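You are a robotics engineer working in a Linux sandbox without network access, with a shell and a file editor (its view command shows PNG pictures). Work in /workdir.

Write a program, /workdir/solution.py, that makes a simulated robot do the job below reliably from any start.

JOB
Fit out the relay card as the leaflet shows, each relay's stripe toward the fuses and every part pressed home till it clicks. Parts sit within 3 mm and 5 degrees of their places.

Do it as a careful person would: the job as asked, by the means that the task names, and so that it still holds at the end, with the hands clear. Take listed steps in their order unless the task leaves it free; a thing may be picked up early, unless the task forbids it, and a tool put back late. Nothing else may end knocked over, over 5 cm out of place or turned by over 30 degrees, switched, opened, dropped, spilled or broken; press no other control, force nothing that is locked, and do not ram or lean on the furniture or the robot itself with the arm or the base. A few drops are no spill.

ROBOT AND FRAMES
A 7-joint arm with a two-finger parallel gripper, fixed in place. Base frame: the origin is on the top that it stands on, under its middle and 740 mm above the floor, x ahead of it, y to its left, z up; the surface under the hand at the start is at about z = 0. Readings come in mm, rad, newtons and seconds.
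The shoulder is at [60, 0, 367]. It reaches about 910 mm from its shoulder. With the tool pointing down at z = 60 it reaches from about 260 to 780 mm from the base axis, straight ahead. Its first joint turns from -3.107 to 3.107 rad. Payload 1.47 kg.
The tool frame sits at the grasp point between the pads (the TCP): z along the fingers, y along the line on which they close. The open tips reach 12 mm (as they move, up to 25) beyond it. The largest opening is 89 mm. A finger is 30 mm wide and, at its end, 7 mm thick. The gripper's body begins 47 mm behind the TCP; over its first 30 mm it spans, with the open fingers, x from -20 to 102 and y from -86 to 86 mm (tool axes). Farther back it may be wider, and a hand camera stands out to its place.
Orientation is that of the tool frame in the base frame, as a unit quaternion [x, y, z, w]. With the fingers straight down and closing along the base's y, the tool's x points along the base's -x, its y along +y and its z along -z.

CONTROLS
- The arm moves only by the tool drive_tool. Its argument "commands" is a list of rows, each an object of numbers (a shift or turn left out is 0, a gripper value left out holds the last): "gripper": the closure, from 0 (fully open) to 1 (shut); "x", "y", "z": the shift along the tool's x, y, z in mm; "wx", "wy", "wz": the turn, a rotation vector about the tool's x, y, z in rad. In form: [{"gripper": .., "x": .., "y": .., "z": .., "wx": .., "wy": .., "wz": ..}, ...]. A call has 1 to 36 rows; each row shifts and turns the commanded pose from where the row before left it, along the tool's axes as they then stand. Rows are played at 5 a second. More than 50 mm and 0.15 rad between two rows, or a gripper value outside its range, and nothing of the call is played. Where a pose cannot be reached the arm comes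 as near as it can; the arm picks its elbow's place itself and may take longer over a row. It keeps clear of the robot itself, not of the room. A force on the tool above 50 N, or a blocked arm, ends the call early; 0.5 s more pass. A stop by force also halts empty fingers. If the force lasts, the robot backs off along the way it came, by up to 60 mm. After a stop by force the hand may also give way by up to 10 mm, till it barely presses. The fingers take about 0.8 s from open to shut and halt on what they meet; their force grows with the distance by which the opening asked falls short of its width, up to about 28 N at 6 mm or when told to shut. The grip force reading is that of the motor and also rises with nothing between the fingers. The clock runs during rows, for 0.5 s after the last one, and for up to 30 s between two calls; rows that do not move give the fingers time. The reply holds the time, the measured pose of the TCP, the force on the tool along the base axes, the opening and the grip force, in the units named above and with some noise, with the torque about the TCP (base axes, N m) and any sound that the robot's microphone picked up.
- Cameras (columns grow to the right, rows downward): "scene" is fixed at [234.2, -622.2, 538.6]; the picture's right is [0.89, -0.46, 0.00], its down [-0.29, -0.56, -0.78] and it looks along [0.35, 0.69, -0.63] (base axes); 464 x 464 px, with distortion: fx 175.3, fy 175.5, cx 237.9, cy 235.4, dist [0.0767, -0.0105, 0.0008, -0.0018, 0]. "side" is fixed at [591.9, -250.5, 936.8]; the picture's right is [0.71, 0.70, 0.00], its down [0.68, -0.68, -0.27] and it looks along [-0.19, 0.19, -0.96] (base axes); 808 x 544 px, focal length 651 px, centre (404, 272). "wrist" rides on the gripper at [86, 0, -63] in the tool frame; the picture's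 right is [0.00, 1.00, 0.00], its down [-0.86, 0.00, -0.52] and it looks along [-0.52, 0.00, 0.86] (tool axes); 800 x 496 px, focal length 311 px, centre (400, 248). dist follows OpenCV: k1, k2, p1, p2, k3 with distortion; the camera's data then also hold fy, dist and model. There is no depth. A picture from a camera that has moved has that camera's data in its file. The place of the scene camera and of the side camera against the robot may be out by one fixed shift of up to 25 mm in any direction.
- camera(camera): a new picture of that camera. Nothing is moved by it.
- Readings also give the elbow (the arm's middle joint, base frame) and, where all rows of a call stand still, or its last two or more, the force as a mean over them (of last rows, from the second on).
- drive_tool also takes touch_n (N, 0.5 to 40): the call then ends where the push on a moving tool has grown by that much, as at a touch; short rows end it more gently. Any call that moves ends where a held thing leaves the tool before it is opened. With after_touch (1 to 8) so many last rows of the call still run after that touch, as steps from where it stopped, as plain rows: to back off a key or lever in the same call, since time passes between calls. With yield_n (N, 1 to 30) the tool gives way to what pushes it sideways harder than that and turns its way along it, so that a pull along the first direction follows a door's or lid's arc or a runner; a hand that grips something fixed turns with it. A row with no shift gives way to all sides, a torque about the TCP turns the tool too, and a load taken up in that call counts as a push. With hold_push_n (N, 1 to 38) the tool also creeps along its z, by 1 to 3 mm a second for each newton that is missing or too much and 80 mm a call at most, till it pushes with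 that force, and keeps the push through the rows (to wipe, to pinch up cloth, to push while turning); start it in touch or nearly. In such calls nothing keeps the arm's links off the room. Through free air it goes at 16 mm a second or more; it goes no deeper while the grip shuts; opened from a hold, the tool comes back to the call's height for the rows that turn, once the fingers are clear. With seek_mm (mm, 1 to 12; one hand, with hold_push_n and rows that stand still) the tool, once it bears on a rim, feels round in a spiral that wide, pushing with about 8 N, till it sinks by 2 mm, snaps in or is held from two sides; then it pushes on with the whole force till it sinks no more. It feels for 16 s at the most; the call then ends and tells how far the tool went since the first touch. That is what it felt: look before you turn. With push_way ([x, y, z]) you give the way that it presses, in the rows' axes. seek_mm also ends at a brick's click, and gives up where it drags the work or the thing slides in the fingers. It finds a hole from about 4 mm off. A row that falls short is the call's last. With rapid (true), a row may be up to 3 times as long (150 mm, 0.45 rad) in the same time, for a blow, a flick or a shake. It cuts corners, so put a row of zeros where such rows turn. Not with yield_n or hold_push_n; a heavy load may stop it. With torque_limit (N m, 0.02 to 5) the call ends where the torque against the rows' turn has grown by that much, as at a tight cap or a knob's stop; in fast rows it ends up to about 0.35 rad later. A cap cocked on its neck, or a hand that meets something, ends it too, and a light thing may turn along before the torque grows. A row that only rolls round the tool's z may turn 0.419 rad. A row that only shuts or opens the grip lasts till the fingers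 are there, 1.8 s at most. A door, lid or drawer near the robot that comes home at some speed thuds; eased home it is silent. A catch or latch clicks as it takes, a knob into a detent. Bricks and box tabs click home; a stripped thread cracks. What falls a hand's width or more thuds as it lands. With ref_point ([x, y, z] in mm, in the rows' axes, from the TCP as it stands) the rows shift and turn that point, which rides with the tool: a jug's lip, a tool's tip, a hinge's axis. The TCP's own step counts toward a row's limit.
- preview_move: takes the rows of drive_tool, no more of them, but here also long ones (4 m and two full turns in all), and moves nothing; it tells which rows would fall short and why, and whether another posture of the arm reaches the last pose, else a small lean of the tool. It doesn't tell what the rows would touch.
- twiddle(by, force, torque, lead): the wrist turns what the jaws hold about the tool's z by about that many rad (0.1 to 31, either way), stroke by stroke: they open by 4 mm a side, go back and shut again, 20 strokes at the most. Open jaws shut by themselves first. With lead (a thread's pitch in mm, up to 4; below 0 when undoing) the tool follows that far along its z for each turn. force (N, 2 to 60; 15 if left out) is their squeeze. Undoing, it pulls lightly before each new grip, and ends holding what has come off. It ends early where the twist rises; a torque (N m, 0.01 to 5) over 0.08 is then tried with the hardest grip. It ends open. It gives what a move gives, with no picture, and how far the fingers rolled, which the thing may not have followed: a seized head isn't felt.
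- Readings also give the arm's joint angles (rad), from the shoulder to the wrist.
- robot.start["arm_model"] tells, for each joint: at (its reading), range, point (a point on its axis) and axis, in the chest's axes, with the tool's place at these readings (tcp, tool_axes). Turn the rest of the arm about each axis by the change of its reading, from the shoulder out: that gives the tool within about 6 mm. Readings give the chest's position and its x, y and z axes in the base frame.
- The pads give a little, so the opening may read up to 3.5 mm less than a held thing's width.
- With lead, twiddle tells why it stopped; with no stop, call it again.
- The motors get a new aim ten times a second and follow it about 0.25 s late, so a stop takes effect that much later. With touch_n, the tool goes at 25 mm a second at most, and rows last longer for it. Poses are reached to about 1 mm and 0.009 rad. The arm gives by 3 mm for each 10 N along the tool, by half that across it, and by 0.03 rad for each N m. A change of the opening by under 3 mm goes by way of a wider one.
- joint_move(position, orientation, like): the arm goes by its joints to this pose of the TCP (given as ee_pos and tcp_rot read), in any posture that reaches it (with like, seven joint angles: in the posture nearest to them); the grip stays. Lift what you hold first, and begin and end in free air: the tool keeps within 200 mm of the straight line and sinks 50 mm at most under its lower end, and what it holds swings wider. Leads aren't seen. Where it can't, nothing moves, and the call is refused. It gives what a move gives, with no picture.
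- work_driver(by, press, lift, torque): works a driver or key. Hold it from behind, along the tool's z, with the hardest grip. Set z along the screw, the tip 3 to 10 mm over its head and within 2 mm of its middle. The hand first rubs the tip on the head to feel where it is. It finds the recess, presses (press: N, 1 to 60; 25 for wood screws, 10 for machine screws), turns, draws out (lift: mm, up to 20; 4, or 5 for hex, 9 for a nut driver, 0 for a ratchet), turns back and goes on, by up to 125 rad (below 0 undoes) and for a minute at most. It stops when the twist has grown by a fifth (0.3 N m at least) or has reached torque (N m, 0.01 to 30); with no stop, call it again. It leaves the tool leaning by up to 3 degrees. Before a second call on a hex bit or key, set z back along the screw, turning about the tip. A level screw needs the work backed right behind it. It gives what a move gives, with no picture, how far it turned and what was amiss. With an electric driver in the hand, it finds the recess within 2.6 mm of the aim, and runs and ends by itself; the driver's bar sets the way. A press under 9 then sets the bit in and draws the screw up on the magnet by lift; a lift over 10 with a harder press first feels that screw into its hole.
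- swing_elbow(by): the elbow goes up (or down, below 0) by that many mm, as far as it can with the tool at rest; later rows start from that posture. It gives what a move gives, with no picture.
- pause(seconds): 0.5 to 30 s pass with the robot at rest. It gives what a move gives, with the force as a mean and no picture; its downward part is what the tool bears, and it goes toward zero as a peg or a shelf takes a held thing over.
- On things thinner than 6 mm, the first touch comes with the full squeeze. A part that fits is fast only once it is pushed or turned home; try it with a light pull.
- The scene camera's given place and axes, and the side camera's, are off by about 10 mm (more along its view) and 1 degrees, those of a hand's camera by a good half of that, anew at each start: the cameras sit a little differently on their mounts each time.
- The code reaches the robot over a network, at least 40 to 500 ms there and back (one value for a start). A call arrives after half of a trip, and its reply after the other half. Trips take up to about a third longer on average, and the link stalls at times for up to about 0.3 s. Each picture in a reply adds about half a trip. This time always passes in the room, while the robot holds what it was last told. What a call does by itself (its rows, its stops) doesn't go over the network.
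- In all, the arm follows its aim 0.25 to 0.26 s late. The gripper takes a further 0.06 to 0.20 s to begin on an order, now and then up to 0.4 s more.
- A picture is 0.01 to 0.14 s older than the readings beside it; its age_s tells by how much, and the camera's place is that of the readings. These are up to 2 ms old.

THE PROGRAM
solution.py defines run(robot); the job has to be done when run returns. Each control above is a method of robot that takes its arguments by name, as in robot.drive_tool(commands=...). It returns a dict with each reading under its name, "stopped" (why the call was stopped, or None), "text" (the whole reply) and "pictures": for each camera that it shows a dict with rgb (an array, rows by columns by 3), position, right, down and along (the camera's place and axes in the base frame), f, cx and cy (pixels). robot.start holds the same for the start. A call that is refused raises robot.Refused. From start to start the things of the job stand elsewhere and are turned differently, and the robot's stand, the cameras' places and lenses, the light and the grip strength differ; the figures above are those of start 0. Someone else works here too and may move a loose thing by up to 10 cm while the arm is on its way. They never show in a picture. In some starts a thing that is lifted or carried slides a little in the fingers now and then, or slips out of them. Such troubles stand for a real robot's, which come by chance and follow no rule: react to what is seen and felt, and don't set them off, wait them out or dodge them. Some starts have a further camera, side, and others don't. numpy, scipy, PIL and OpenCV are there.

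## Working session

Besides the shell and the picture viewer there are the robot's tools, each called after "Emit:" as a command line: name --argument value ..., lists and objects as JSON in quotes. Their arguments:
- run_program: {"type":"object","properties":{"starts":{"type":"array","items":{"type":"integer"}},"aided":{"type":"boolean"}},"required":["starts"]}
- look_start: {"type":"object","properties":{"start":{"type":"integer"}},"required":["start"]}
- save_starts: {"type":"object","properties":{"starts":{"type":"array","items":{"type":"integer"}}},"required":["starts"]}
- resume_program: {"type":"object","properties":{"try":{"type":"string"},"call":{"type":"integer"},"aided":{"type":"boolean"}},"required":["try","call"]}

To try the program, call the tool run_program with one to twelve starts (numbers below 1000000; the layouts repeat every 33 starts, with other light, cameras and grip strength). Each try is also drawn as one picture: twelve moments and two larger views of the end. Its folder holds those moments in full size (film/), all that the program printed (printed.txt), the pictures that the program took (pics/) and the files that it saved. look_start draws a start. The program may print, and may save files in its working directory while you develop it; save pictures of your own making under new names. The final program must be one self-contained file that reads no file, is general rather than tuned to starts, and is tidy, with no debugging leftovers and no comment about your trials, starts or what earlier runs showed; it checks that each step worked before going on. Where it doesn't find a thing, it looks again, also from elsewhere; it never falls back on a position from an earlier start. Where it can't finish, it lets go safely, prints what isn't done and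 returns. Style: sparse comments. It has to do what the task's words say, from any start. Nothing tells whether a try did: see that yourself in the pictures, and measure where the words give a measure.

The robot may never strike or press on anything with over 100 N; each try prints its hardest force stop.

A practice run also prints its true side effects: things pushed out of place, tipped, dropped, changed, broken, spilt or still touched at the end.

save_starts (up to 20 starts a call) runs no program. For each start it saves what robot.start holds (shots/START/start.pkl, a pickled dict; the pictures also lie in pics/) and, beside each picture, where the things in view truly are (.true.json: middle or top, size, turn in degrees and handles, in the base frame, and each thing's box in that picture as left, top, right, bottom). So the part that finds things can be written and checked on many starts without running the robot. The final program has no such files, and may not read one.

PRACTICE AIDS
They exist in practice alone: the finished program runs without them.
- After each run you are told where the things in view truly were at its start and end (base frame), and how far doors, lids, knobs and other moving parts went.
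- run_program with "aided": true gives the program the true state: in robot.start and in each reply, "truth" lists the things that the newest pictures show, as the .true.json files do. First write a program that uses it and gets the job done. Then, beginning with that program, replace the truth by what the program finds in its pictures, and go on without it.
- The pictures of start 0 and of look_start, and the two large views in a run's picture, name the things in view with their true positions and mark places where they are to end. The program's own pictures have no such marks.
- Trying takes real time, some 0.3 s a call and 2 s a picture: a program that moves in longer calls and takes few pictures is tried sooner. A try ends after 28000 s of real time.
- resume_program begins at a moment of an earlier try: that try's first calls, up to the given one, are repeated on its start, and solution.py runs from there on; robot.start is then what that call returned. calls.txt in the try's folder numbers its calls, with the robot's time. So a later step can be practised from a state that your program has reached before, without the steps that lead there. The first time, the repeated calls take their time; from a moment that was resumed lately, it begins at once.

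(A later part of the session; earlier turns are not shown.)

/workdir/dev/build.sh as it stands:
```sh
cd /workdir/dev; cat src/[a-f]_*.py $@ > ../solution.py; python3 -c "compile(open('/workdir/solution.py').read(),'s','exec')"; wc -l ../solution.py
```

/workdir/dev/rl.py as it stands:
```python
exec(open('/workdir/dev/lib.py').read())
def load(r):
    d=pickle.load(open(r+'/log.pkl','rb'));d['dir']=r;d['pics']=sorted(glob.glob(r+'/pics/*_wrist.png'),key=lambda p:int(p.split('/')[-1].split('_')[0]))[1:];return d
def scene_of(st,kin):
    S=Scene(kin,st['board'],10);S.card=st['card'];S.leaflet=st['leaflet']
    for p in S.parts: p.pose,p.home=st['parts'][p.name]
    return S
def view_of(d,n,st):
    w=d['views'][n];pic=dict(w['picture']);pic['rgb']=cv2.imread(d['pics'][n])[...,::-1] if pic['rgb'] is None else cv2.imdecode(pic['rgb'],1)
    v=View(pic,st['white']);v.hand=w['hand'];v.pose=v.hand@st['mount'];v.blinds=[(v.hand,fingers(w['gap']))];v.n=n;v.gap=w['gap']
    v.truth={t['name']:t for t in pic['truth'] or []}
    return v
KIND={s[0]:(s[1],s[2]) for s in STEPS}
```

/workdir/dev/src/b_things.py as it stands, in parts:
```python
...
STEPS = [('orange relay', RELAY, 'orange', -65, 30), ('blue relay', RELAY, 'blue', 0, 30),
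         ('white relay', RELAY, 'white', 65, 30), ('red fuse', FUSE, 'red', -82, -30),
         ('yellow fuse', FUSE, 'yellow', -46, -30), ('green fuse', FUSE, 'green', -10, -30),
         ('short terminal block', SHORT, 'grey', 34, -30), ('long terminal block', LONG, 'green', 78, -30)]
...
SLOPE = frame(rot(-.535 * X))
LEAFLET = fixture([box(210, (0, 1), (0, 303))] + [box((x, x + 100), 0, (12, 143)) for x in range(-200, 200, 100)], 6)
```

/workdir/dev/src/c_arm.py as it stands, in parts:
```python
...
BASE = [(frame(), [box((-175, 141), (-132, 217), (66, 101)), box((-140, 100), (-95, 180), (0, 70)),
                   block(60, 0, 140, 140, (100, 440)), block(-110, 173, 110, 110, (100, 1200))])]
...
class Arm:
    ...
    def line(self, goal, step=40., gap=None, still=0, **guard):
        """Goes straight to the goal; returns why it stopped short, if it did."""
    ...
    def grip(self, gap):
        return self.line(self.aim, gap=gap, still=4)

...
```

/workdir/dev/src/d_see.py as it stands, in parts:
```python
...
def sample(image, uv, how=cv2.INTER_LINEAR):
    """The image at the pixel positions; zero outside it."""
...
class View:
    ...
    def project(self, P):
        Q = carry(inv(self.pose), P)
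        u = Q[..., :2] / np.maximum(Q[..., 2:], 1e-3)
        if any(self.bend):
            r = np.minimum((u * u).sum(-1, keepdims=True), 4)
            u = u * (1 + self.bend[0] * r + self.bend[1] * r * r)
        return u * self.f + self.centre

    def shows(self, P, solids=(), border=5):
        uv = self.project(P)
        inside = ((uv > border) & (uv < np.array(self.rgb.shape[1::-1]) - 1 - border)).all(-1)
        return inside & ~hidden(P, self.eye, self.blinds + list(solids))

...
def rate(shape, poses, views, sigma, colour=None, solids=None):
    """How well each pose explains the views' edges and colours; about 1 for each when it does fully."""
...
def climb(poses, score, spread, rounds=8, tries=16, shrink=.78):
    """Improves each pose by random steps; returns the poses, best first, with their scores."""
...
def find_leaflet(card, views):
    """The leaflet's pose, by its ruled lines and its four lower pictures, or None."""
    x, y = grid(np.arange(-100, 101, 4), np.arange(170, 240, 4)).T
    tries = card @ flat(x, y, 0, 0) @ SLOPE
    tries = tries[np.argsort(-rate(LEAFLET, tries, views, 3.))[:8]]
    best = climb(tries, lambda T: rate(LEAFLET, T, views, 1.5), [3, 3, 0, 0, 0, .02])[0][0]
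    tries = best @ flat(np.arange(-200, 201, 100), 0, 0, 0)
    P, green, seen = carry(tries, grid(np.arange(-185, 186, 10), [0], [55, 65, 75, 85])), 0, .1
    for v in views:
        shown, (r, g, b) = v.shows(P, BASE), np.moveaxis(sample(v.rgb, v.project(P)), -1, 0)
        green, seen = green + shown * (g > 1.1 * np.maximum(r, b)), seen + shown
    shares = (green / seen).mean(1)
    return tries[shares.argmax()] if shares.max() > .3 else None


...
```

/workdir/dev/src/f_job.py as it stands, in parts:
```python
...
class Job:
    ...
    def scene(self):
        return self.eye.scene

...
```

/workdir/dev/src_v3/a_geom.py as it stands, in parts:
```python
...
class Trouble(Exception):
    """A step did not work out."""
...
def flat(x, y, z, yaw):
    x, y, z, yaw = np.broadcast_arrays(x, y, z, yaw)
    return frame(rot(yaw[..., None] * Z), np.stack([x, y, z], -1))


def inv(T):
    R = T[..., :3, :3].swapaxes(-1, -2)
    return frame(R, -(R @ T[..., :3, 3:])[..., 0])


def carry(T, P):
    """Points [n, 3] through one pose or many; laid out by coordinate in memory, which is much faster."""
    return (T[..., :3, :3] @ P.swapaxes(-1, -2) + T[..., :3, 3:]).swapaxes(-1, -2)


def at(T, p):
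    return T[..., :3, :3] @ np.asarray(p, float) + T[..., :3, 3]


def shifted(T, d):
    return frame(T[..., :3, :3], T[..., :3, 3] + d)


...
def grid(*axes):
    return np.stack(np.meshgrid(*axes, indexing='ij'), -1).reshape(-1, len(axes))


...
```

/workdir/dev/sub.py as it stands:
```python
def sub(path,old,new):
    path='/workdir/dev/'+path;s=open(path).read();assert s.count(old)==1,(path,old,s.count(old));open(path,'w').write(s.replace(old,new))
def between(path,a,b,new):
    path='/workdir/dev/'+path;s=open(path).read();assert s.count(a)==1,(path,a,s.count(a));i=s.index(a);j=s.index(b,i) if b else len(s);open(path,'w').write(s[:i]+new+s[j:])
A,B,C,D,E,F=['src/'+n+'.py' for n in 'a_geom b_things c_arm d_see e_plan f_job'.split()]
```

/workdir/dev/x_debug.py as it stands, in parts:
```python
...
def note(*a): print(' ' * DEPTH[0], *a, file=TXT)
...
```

View /workdir/dev/a.jpg

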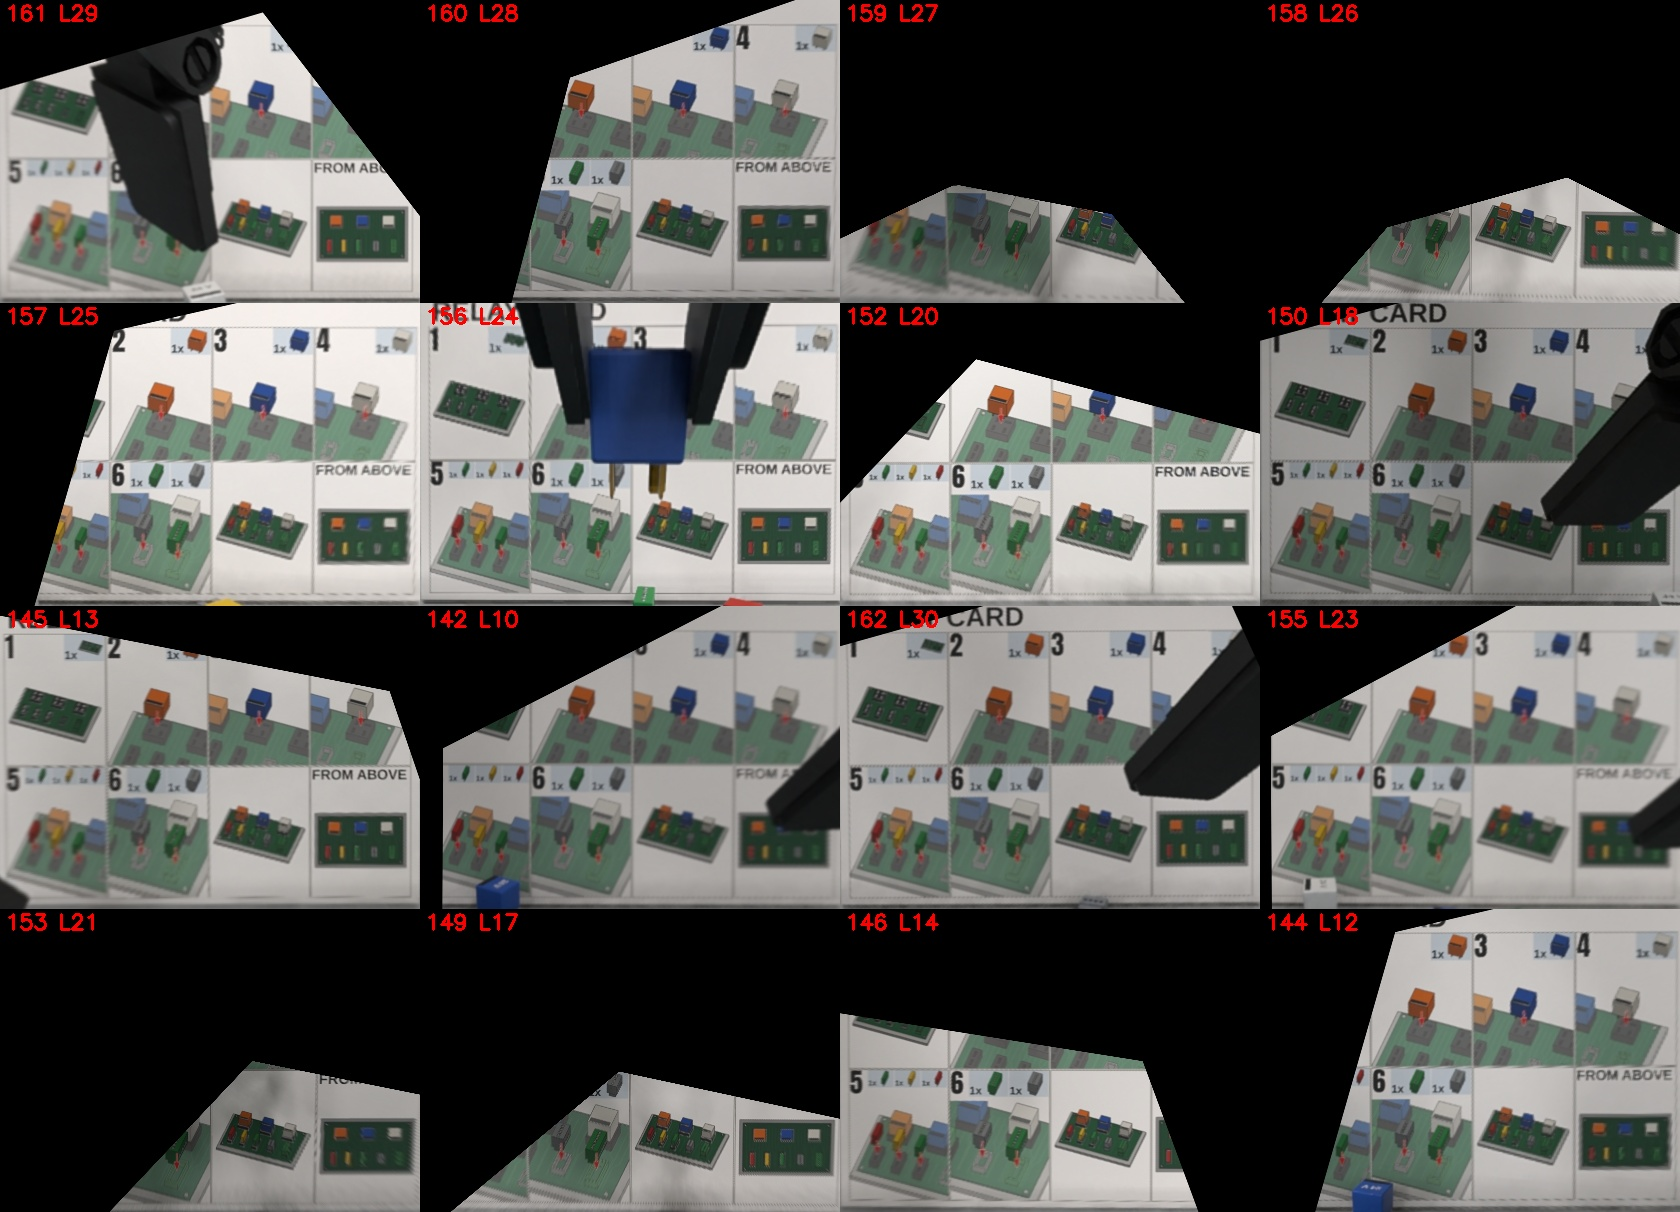

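View /workdir/dev/b.jpg

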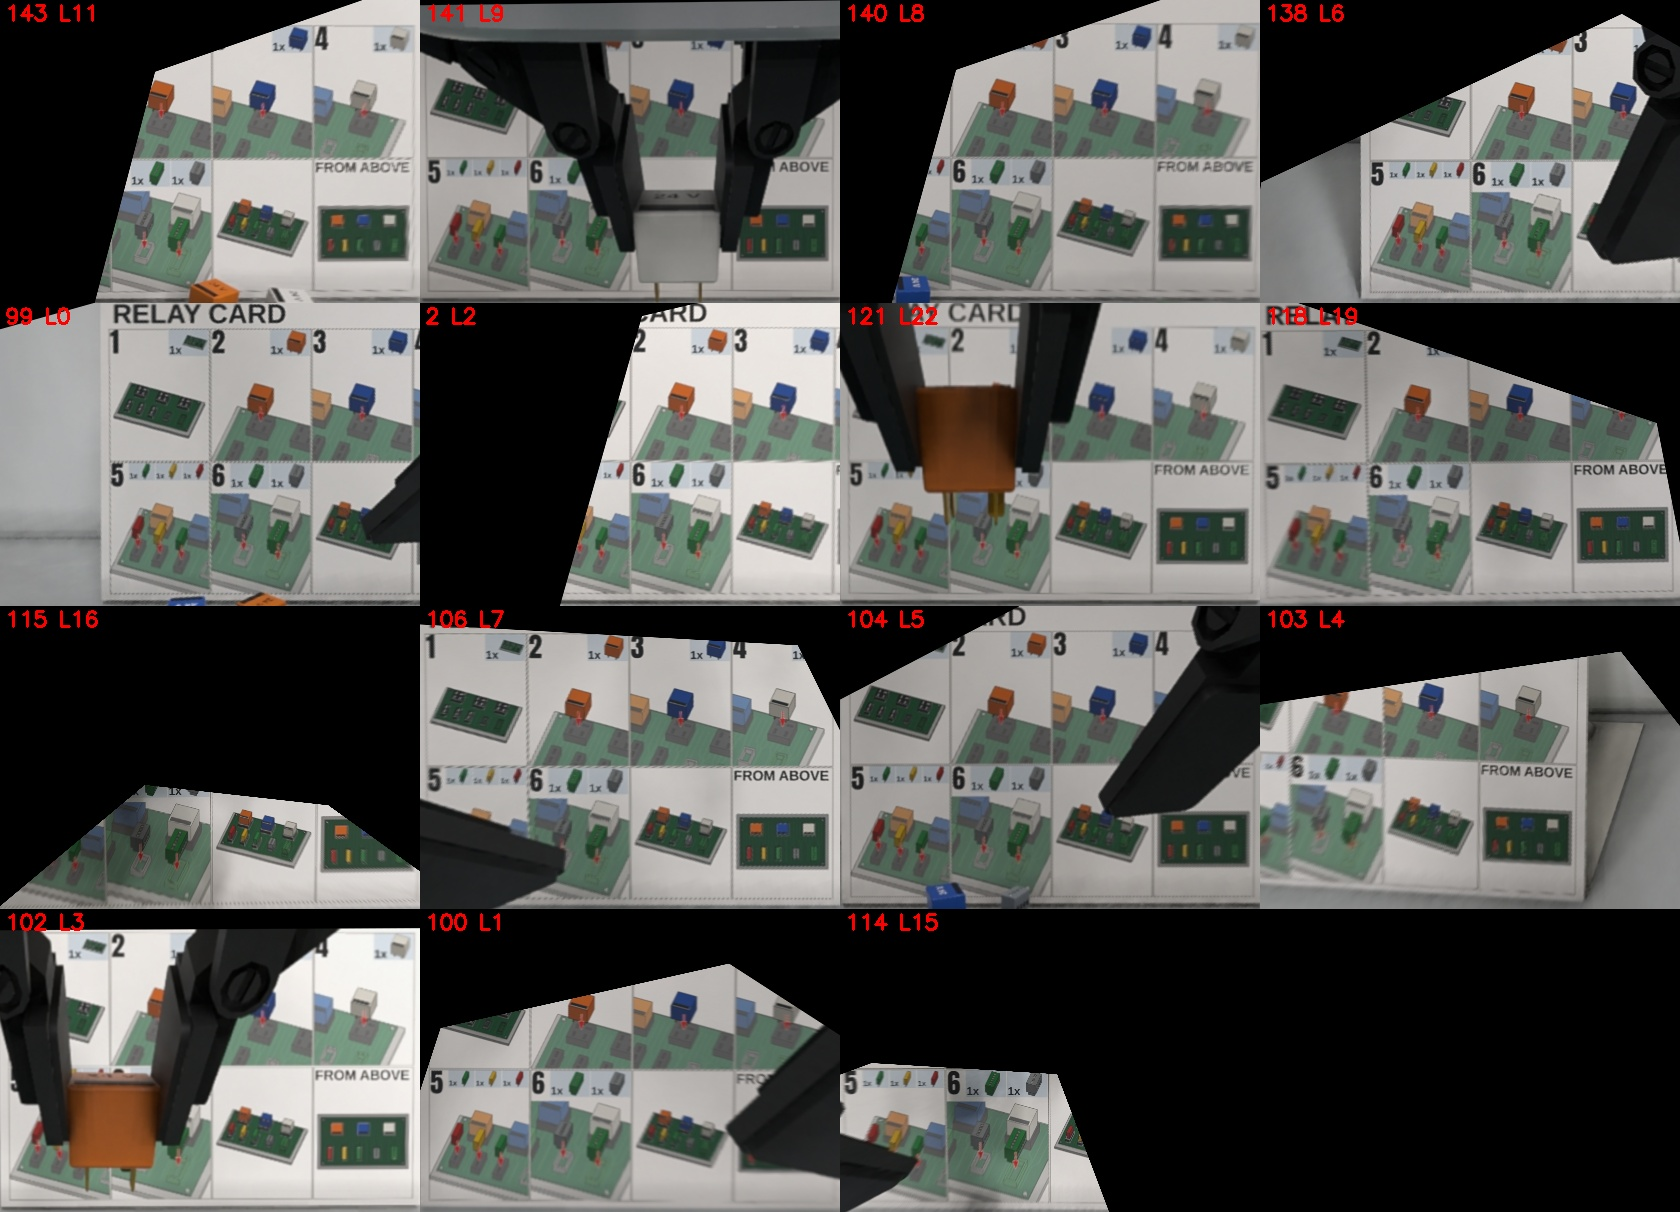

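```bash
cd /workdir/dev; cat > t_leaf3.py <<'E'
exec(open('rl.py').read())
import os,sys
def shares_of(card, views):
    x, y = grid(np.arange(-100, 101, 4), np.arange(170, 240, 4)).T
    tries = card @ flat(x, y, 0, 0) @ SLOPE
    tries = tries[np.argsort(-rate(LEAFLET, tries, views, 3.))[:8]]
    best = climb(tries, lambda T: rate(LEAFLET, T, views, 1.5), [3, 3, 0, 0, 0, .02])[0][0]
    tries = best @ flat(np.arange(-200, 201, 100), 0, 0, 0)
    P, green, seen = carry(tries, grid(np.arange(-185, 186, 10), [0], [55, 65, 75, 85])), 0, 0
    for v in views:
        shown, (r, g, b) = v.shows(P, BASE), np.moveaxis(sample(v.rgb, v.project(P)), -1, 0)
        green, seen = green + shown * (g > 1.1 * np.maximum(r, b)), seen + shown
    return tries,green,seen
out=[]
for r in sorted(glob.glob('../runs/01[689]_*')):
    if not os.path.exists(r+'/log.pkl'): continue
    d=load(r);tr=[t for w in d['views'] for t in (w['picture']['truth'] or []) if t['name']=='relay card leaflet']
    if not tr: continue
    for rec in d['log']:
        if rec['f']!='find_leaflet': continue
        st=rec['state'];ns=[a[1] for a in rec['args'][1]];V=[view_of(d,n,st) for n in ns]
        tx=at(inv(st['board']),tr[0]['centre'])
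        tries,g,s=shares_of(st['board'],V);loc=(inv(st['board'])@tries)[:,:3,3]
        k=np.abs(loc[:,0]-tx[0]).argmin()
        old=(g/(s+.1)).mean(1);new=((g+.04)/(s+.1)).mean(1)
        out.append((r,ns[0],tx,loc,g,s))
        print(r[8:],ns[0],'true %.0f %.0f err %.0f y %.0f'%(tx[0],tx[1],loc[k,0]-tx[0],loc[k,1]),'old',old.argmax()-k,np.round(old,2),'new',new.argmax()-k,np.round(new,2),'seen %.2f'%(s[k]>0).mean(),flush=True)
pickle.dump(out,open('leaf.pkl','wb'))
E
python3 t_leaf3.py
```

```text
016_start100 6 true 20 303 err 3 y 204 old 0 [0.23 0.36 0.5  0.4  0.25] new 0 [0.3  0.37 0.51 0.41 0.26] seen 1.00
016_start102 6 true 43 304 err 0 y 206 old 0 [0.23 0.36 0.51 0.41 0.26] new 0 [0.25 0.37 0.53 0.43 0.32] seen 1.00
016_start103 6 true 7 300 err 1 y 202 old 0 [0.23 0.34 0.49 0.39 0.24] new 0 [0.24 0.36 0.51 0.41 0.25] seen 1.00
016_start104 6 true -3 299 err -2 y 200 old 0 [0.23 0.36 0.51 0.42 0.26] new 0 [0.26 0.38 0.53 0.43 0.28] seen 1.00
016_start106 6 true 2 299 err -2 y 201 old 0 [0.24 0.36 0.51 0.41 0.26] new 0 [0.25 0.37 0.53 0.43 0.28] seen 1.00
016_start115 6 true 0 299 err -1 y 202 old 0 [0.21 0.35 0.48 0.39 0.24] new 0 [0.23 0.36 0.49 0.4  0.26] seen 1.00
016_start118 6 true 54 301 err -3 y 205 old 0 [0.18 0.3  0.45 0.39 0.25] new 0 [0.19 0.31 0.47 0.41 0.28] seen 1.00
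016_start121 6 true -0 299 err 1 y 202 old 0 [0.2  0.33 0.49 0.43 0.27] new 0 [0.27 0.4  0.55 0.45 0.29] seen 0.90
016_start2 6 true -0 299 err -0 y 201 old 0 [0.08 0.24 0.37 0.51 0.41] new 0 [0.1  0.26 0.38 0.53 0.42] seen 1.00
016_start99 6 true 0 299 err -1 y 200 old 0 [0.08 0.25 0.37 0.52 0.42] new 0 [0.11 0.26 0.39 0.54 0.43] seen 1.00
018_start138 6 true 8 291 err -1 y 194 old 0 [0.13 0.26 0.42 0.34 0.27] new 0 [0.22 0.35 0.5  0.41 0.29] seen 0.81
018_start138 52 true 8 291 err -2 y 194 old -1 [0.08 0.23 0.35 0.35 0.25] new 0 [0.09 0.25 0.37 0.47 0.45] seen 0.74
018_start140 6 true 39 303 err -3 y 206 old 0 [0.21 0.34 0.48 0.39 0.25] new 0 [0.24 0.35 0.49 0.41 0.26] seen 1.00
018_start140 61 true 39 303 err -2 y 205 old 0 [0.23 0.36 0.52 0.42 0.27] new 0 [0.25 0.38 0.53 0.44 0.29] seen 1.00
018_start141 6 true 9 295 err 1 y 198 old 0 [0.12 0.23 0.37 0.32 0.24] new 0 [0.15 0.26 0.41 0.35 0.26] seen 0.96
018_start143 6 true 7 300 err -2 y 201 old 0 [0.21 0.34 0.5  0.42 0.26] new 0 [0.23 0.35 0.51 0.43 0.27] seen 1.00
018_start144 6 true -11 294 err 0 y 196 old 0 [0.24 0.36 0.5  0.4  0.24] new 0 [0.25 0.37 0.52 0.41 0.26] seen 1.00
018_start144 34 true -11 294 err -0 y 197 old 0 [0.16 0.28 0.43 0.39 0.25] new 0 [0.39 0.47 0.53 0.42 0.26] seen 0.80
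018_start146 6 true 52 306 err -2 y 207 old 0 [0.25 0.38 0.51 0.41 0.25] new 0 [0.33 0.39 0.53 0.43 0.26] seen 1.00
018_start149 6 true 1 299 err -1 y 201 old 0 [0.24 0.37 0.51 0.42 0.26] new 0 [0.36 0.48 0.52 0.43 0.28] seen 1.00
018_start153 6 true -0 299 err -0 y 201 old 0 [0.23 0.36 0.51 0.4  0.25] new 0 [0.25 0.38 0.52 0.42 0.27] seen 1.00
018_start155 6 true 6 306 err -0 y 207 old 0 [0.24 0.36 0.5  0.41 0.25] new 0 [0.25 0.38 0.51 0.42 0.26] seen 1.00
018_start162 6 true -16 304 err -1 y 204 old 0 [0.22 0.35 0.5  0.4  0.25] new 0 [0.24 0.36 0.51 0.41 0.26] seen 1.00
018_start162 60 true -16 304 err -1 y 204 old 0 [0.25 0.38 0.52 0.4  0.24] new 0 [0.26 0.39 0.53 0.42 0.26] seen 1.00
018_start162 87 true -16 304 err -1 y 206 old 0 [0.24 0.36 0.5  0.4  0.24] new 0 [0.25 0.37 0.51 0.43 0.28] seen 1.00
018_start162 96 true -16 304 err -1 y 205 old 0 [0.23 0.36 0.5  0.4  0.25] new 0 [0.24 0.37 0.51 0.42 0.27] seen 1.00
018_start162 105 true -16 304 err -1 y 206 old 0 [0.23 0.36 0.5  0.4  0.25] new 0 [0.29 0.37 0.51 0.42 0.27] seen 1.00
018_start162 114 true -16 304 err -1 y 205 old 0 [0.24 0.34 0.48 0.37 0.22] new 0 [0.26 0.38 0.52 0.41 0.25] seen 0.95
018_start162 123 true -16 304 err -1 y 204 old 0 [0.22 0.35 0.49 0.4  0.25] new 0 [0.24 0.36 0.5  0.41 0.26] seen 1.00
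018_start162 132 true -16 304 err -1 y 205 old 0 [0.23 0.36 0.51 0.41 0.25] new 0 [0.25 0.37 0.52 0.42 0.27] seen 1.00
018_start162 141 true -16 304 err -1 y 204 old 0 [0.25 0.37 0.53 0.41 0.25] new 0 [0.26 0.39 0.54 0.43 0.27] seen 1.00
018_start162 150 true -16 304 err -1 y 205 old 0 [0.25 0.37 0.51 0.4  0.23] new 0 [0.27 0.39 0.53 0.42 0.25] seen 1.00
019_start142 6 true 13 305 err 1 y 209 old 0 [0.2  0.32 0.45 0.39 0.24] new 0 [0.22 0.34 0.47 0.42 0.27] seen 1.00
019_start145 6 true -1 299 err 1 y 200 old 0 [0.24 0.36 0.52 0.42 0.25] new 0 [0.26 0.37 0.53 0.43 0.27] seen 1.00
019_start145 15 true -1 299 err 1 y 200 old 0 [0.24 0.37 0.52 0.41 0.26] new 0 [0.26 0.38 0.54 0.44 0.39] seen 1.00
019_start150 6 true -35 303 err -1 y 205 old 0 [0.25 0.38 0.53 0.43 0.26] new 0 [0.38 0.5  0.56 0.49 0.33] seen 0.97
019_start152 6 true 85 302 err -2 y 203 old 0 [0.23 0.36 0.51 0.42 0.26] new 0 [0.25 0.37 0.52 0.43 0.28] seen 1.00
019_start156 6 true -1 299 err 0 y 201 old 0 [0.24 0.36 0.5  0.4  0.25] new 0 [0.26 0.37 0.51 0.42 0.27] seen 1.00
019_start157 6 true 0 299 err -0 y 202 old 0 [0.23 0.36 0.48 0.38 0.22] new 0 [0.25 0.37 0.51 0.43 0.28] seen 0.97
019_start158 6 true 1 299 err 0 y 201 old 0 [0.24 0.37 0.5  0.41 0.25] new 0 [0.26 0.39 0.52 0.43 0.27] seen 1.00
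019_start159 6 true -68 296 err -2 y 198 old 0 [0.24 0.36 0.38 0.28 0.12] new 0 [0.25 0.37 0.46 0.38 0.22] seen 0.83
019_start160 6 true -13 299 err -1 y 200 old 0 [0.24 0.36 0.5  0.41 0.25] new 0 [0.26 0.38 0.52 0.42 0.27] seen 1.00
019_start161 6 true 0 299 err -1 y 201 old 0 [0.23 0.36 0.49 0.39 0.24] new 0 [0.24 0.37 0.51 0.4  0.25] seen 1.00
```

```bash
cd /workdir/dev; python3 - <<'E'
import pickle,numpy as np
for c in .25,.3:
  w=[]
  for r,n,tx,loc,g,s in pickle.load(open('leaf.pkl','rb')):
    k=np.abs(loc[:,0]-tx[0]).argmin();sc=((g-c*s)/(s+.1)).mean(1)
    w.append((sc[k]-np.delete(sc,k).max(),sc[k]))
  print(c,np.round(np.sort(np.array(w),0)[:5].T,3))
exec(open('/workdir/dev/sub.py').read())
sub(D,"""[55, 65, 75, 85])), 0, .1
""","""[55, 65, 75, 85])), 0, 0
""")
sub(D,"""    shares = (green / seen).mean(1)
    return tries[shares.argmax()] if shares.max() > .3 else None""","""    support = ((green - .25 * seen) / (seen + .1)).mean(1)
    return tries[support.argmax()] if support.max() > .08 else None""")
E
grep -n "snap V\|attempt\|search\|survey" ../runs/018_start162/trace.txt | sed -n 75,135p | cut -c1-170
```

```text
0.25 [[0.053 0.055 0.057 0.064 0.067]
 [0.142 0.174 0.18  0.213 0.213]]
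0.3 [[0.043 0.054 0.058 0.064 0.066]
 [0.097 0.139 0.14  0.165 0.165]]
160:   snap V31 call 150
161:   snap V32 call 155
162:   search  white [248.4 319.1  22.5] [V30 V31 V32] .. -> [T[248.7 318.3  22.3] r[  0.1   0.5 -84.2] 1.11 0.85] 3s
164:    search  grey [268.4 315.1   6. ] [V30 V31 V32] .. 4 -> [T[261.3 314.2   4.6] r[ 52.5  75.5 -47. ] -0.26 0.00] 1s
165:    search  grey [248.4 339.1  16. ] [V32 V30 V31] .. 4 -> [T[247.8 334.    6.5] r[ 67.7  73.9 -63.2] 0.01 0.00] 1s
166:    search  grey [152.4 175.1  52. ] [V32 V30] .. 4 -> [T[154.7 165.   64.6] r[ 12.7 -86.8  41.2] 0.20 0.18] 1s
169:    snap V33 call 160
178:   snap V34 call 170
182:   snap V35 call 172
193:   snap V36 call 178
196: =attempt -> True 109s
197: attempt  red fuse
199:   snap V37 call 183
200:   snap V38 call 187
201:   snap V39 call 191
202:   search  red [ 721.4 -211.2   10.4] [V37 V38 V39] .. -> [T[ 722.2 -212.3    9.4] r[-66.5  50.6 102.6] 1.13 0.68] 2s
203:   search  yellow [ 766.8 -186.7    4.4] [V37 V38 V39] .. -> [T[ 766.8 -186.5    4.3] r[ 116.4   21.3 -114.5] 1.14 0.79] 2s
205:    search  grey [ 729.4 -223.2    6. ] [V37 V38 V39] .. 4 -> [T[ 727.  -226.8    4.2] r[-37.4 -96.2 101. ] -0.26 0.00] 1s
206:    search  grey [ 785.4 -179.2    6. ] [V38 V39 V37] .. 4 -> [T[ 785.5 -178.2   12.6] r[173.1  32.9  -8.7] 0.17 0.00] 1s
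210:    snap V40 call 197
219:   snap V41 call 206
223:   snap V42 call 208
234:   snap V43 call 214
237: =attempt -> True 106s
238: attempt  yellow fuse
240:   snap V44 call 219
241:   snap V45 call 223
242:   snap V46 call 227
243:   search  yellow [ 766.8 -186.5    4.3] [V44 V45 V46] .. -> [T[ 767.2 -186.7    4.4] r[ 117.4   23.  -114.6] 0.94 0.56] 1s
245:    search  grey [ 782.8 -178.5    6. ] [V45 V44 V46] .. 4 -> [T[ 783.5 -180.8   -1.5] r[169.2  24.9  -5.2] -0.42 0.00] 2s
246:    search  grey [ 910.8 -290.5   52. ] [V45 V46] .. 4 -> [T[ 924.9 -290.    55.1] r[-45.8 -75.7 -44.4] 0.09 0.07] 1s
251:    snap V47 call 232
262:  !! attempt Trouble('it has slipped out of the fingers')
263: attempt  yellow fuse
265:   snap V48 call 245
266:   snap V49 call 249
267:   snap V50 call 252
268:   search  yellow [411.9 249.7  20. ] [V48 V49 V50] .. -> [T[421.3 241.   21.1] r[-132.5  -62.   -15.9] 0.05 0.00] 2s
270:    search  yellow [371.9 305.7   6. ] [V49 V50 V48] .. 4 -> [T[370.2 305.4   3.6] r[-71.8  68.5  70.7] 1.20 0.73] 1s
271:    search  yellow [383.9 261.7  52. ] [V50 V49 V48] .. 4 -> [T[378.7 265.7  53.9] r[-12.4  57.9 108.4] -0.07 0.00] 1s
272:    search  yellow [347.9 289.7  40. ] [V50 V49 V48] .. 4 -> [T[348.3 292.6  33.5] r[ -34.5  -55.3 -155.4] 0.13 0.02] 3s
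273:    search  grey [571.9 117.7  40. ] [V49 V50] .. 4 -> [T[574.3 120.2  45.3] r[78.  48.9 35.3] 0.38 0.36] 3s
274:    search  grey [367.9 285.7   6. ] [V50 V49 V48] .. 4 -> [T[372.4 283.5   4.5] r[ -98.2 -116.9  -17. ] -0.25 0.00] 2s
275:   snap V51 call 256
276:   snap V52 call 260
277:   snap V53 call 265
278:   search  yellow [370.2 305.4   3.6] [V51 V52 V53] .. -> [T[370.4 305.7   3.9] r[-71.5  68.9  70.6] 1.22 0.75] 2s
280:    search  grey [374.2 285.4   6. ] [V53 V51 V52] .. 4 -> [T[376.7 280.1   5.1] r[  38.5 -122.1   -9. ] -0.29 0.00] 2s
281:    search  grey [350.2 297.4   6. ] [V51 V53 V52] .. 4 -> [T[358.4 288.7   2.9] r[-162.1  -70.4    5.7] -0.14 0.00] 3s
286:    snap V54 call 270
301: =attempt -> False 137s
302: attempt  yellow fuse
304:   snap V55 call 287
305:   snap V56 call 290
306:   snap V57 call 295
307:   search  yellow [310.2 255.   13.3] [V55 V56 V57] .. -> [T[310.2 254.8  13.4] r[-110.9   28.9  111.1] 1.28 0.73] 5s
309:    search  grey [166.2  95.    6. ] [V55 V56] .. 4 -> [T[161.2  96.6   9.9] r[ 96.7  43.8 -85.3] -0.18 0.00] 3s
310:    search  grey [182.2 119.   28. ] [V55 V56] .. 4 -> [T[176.9 101.1  29. ] r[ 90.7  53.6 -67.3] 0.11 0.08] 1s
311:    search  grey [178.2 147.   40. ] [V55 V56] .. 4 -> [T[181.4 129.2  39.9] r[ 88.   69.8 -68.2] 0.01 0.00] 1s
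315:    snap V58 call 301
324:   snap V59 call 312
```

```bash
cd /workdir/dev; rm -rf src_v4; cp -r src src_v4
cat > x_inject.py <<'E'


_check, _done = Job.check_hold, {}
def check_hold(self, slack):
    if not _done:
        rng = np.random.default_rng(int(abs(self.scene.card[:3, 3].sum()) * 1000))
        _done['rng'] = rng
        _done['todo'] = {STEPS[rng.integers(1, 3)][0], STEPS[rng.integers(3, 6)][0], STEPS[rng.integers(6, 8)][0]}
    if self.held.name in _done['todo']:
        _done['todo'].discard(self.held.name)
        rng, arm = _done['rng'], self.arm
        to = at(self.scene.card, (0, 0, 0)) - (arm.aim @ self.grip)[:3, 3]
        arm.line(shifted(arm.aim, (to * rng.uniform(0, .5) + rng.normal(size=3) * 12) * [1, 1, 0] + 10 * Z))
        note('INJECT', self.held.name)
        arm.grip(arm.gap + 14)
        raise Trouble('let fall for practice')
    return _check(self, slack)
Job.check_hold = check_hold
E
sh build.sh x_debug.py x_inject.py; python3 lint.py
```

```text
1732 ../solution.py
```

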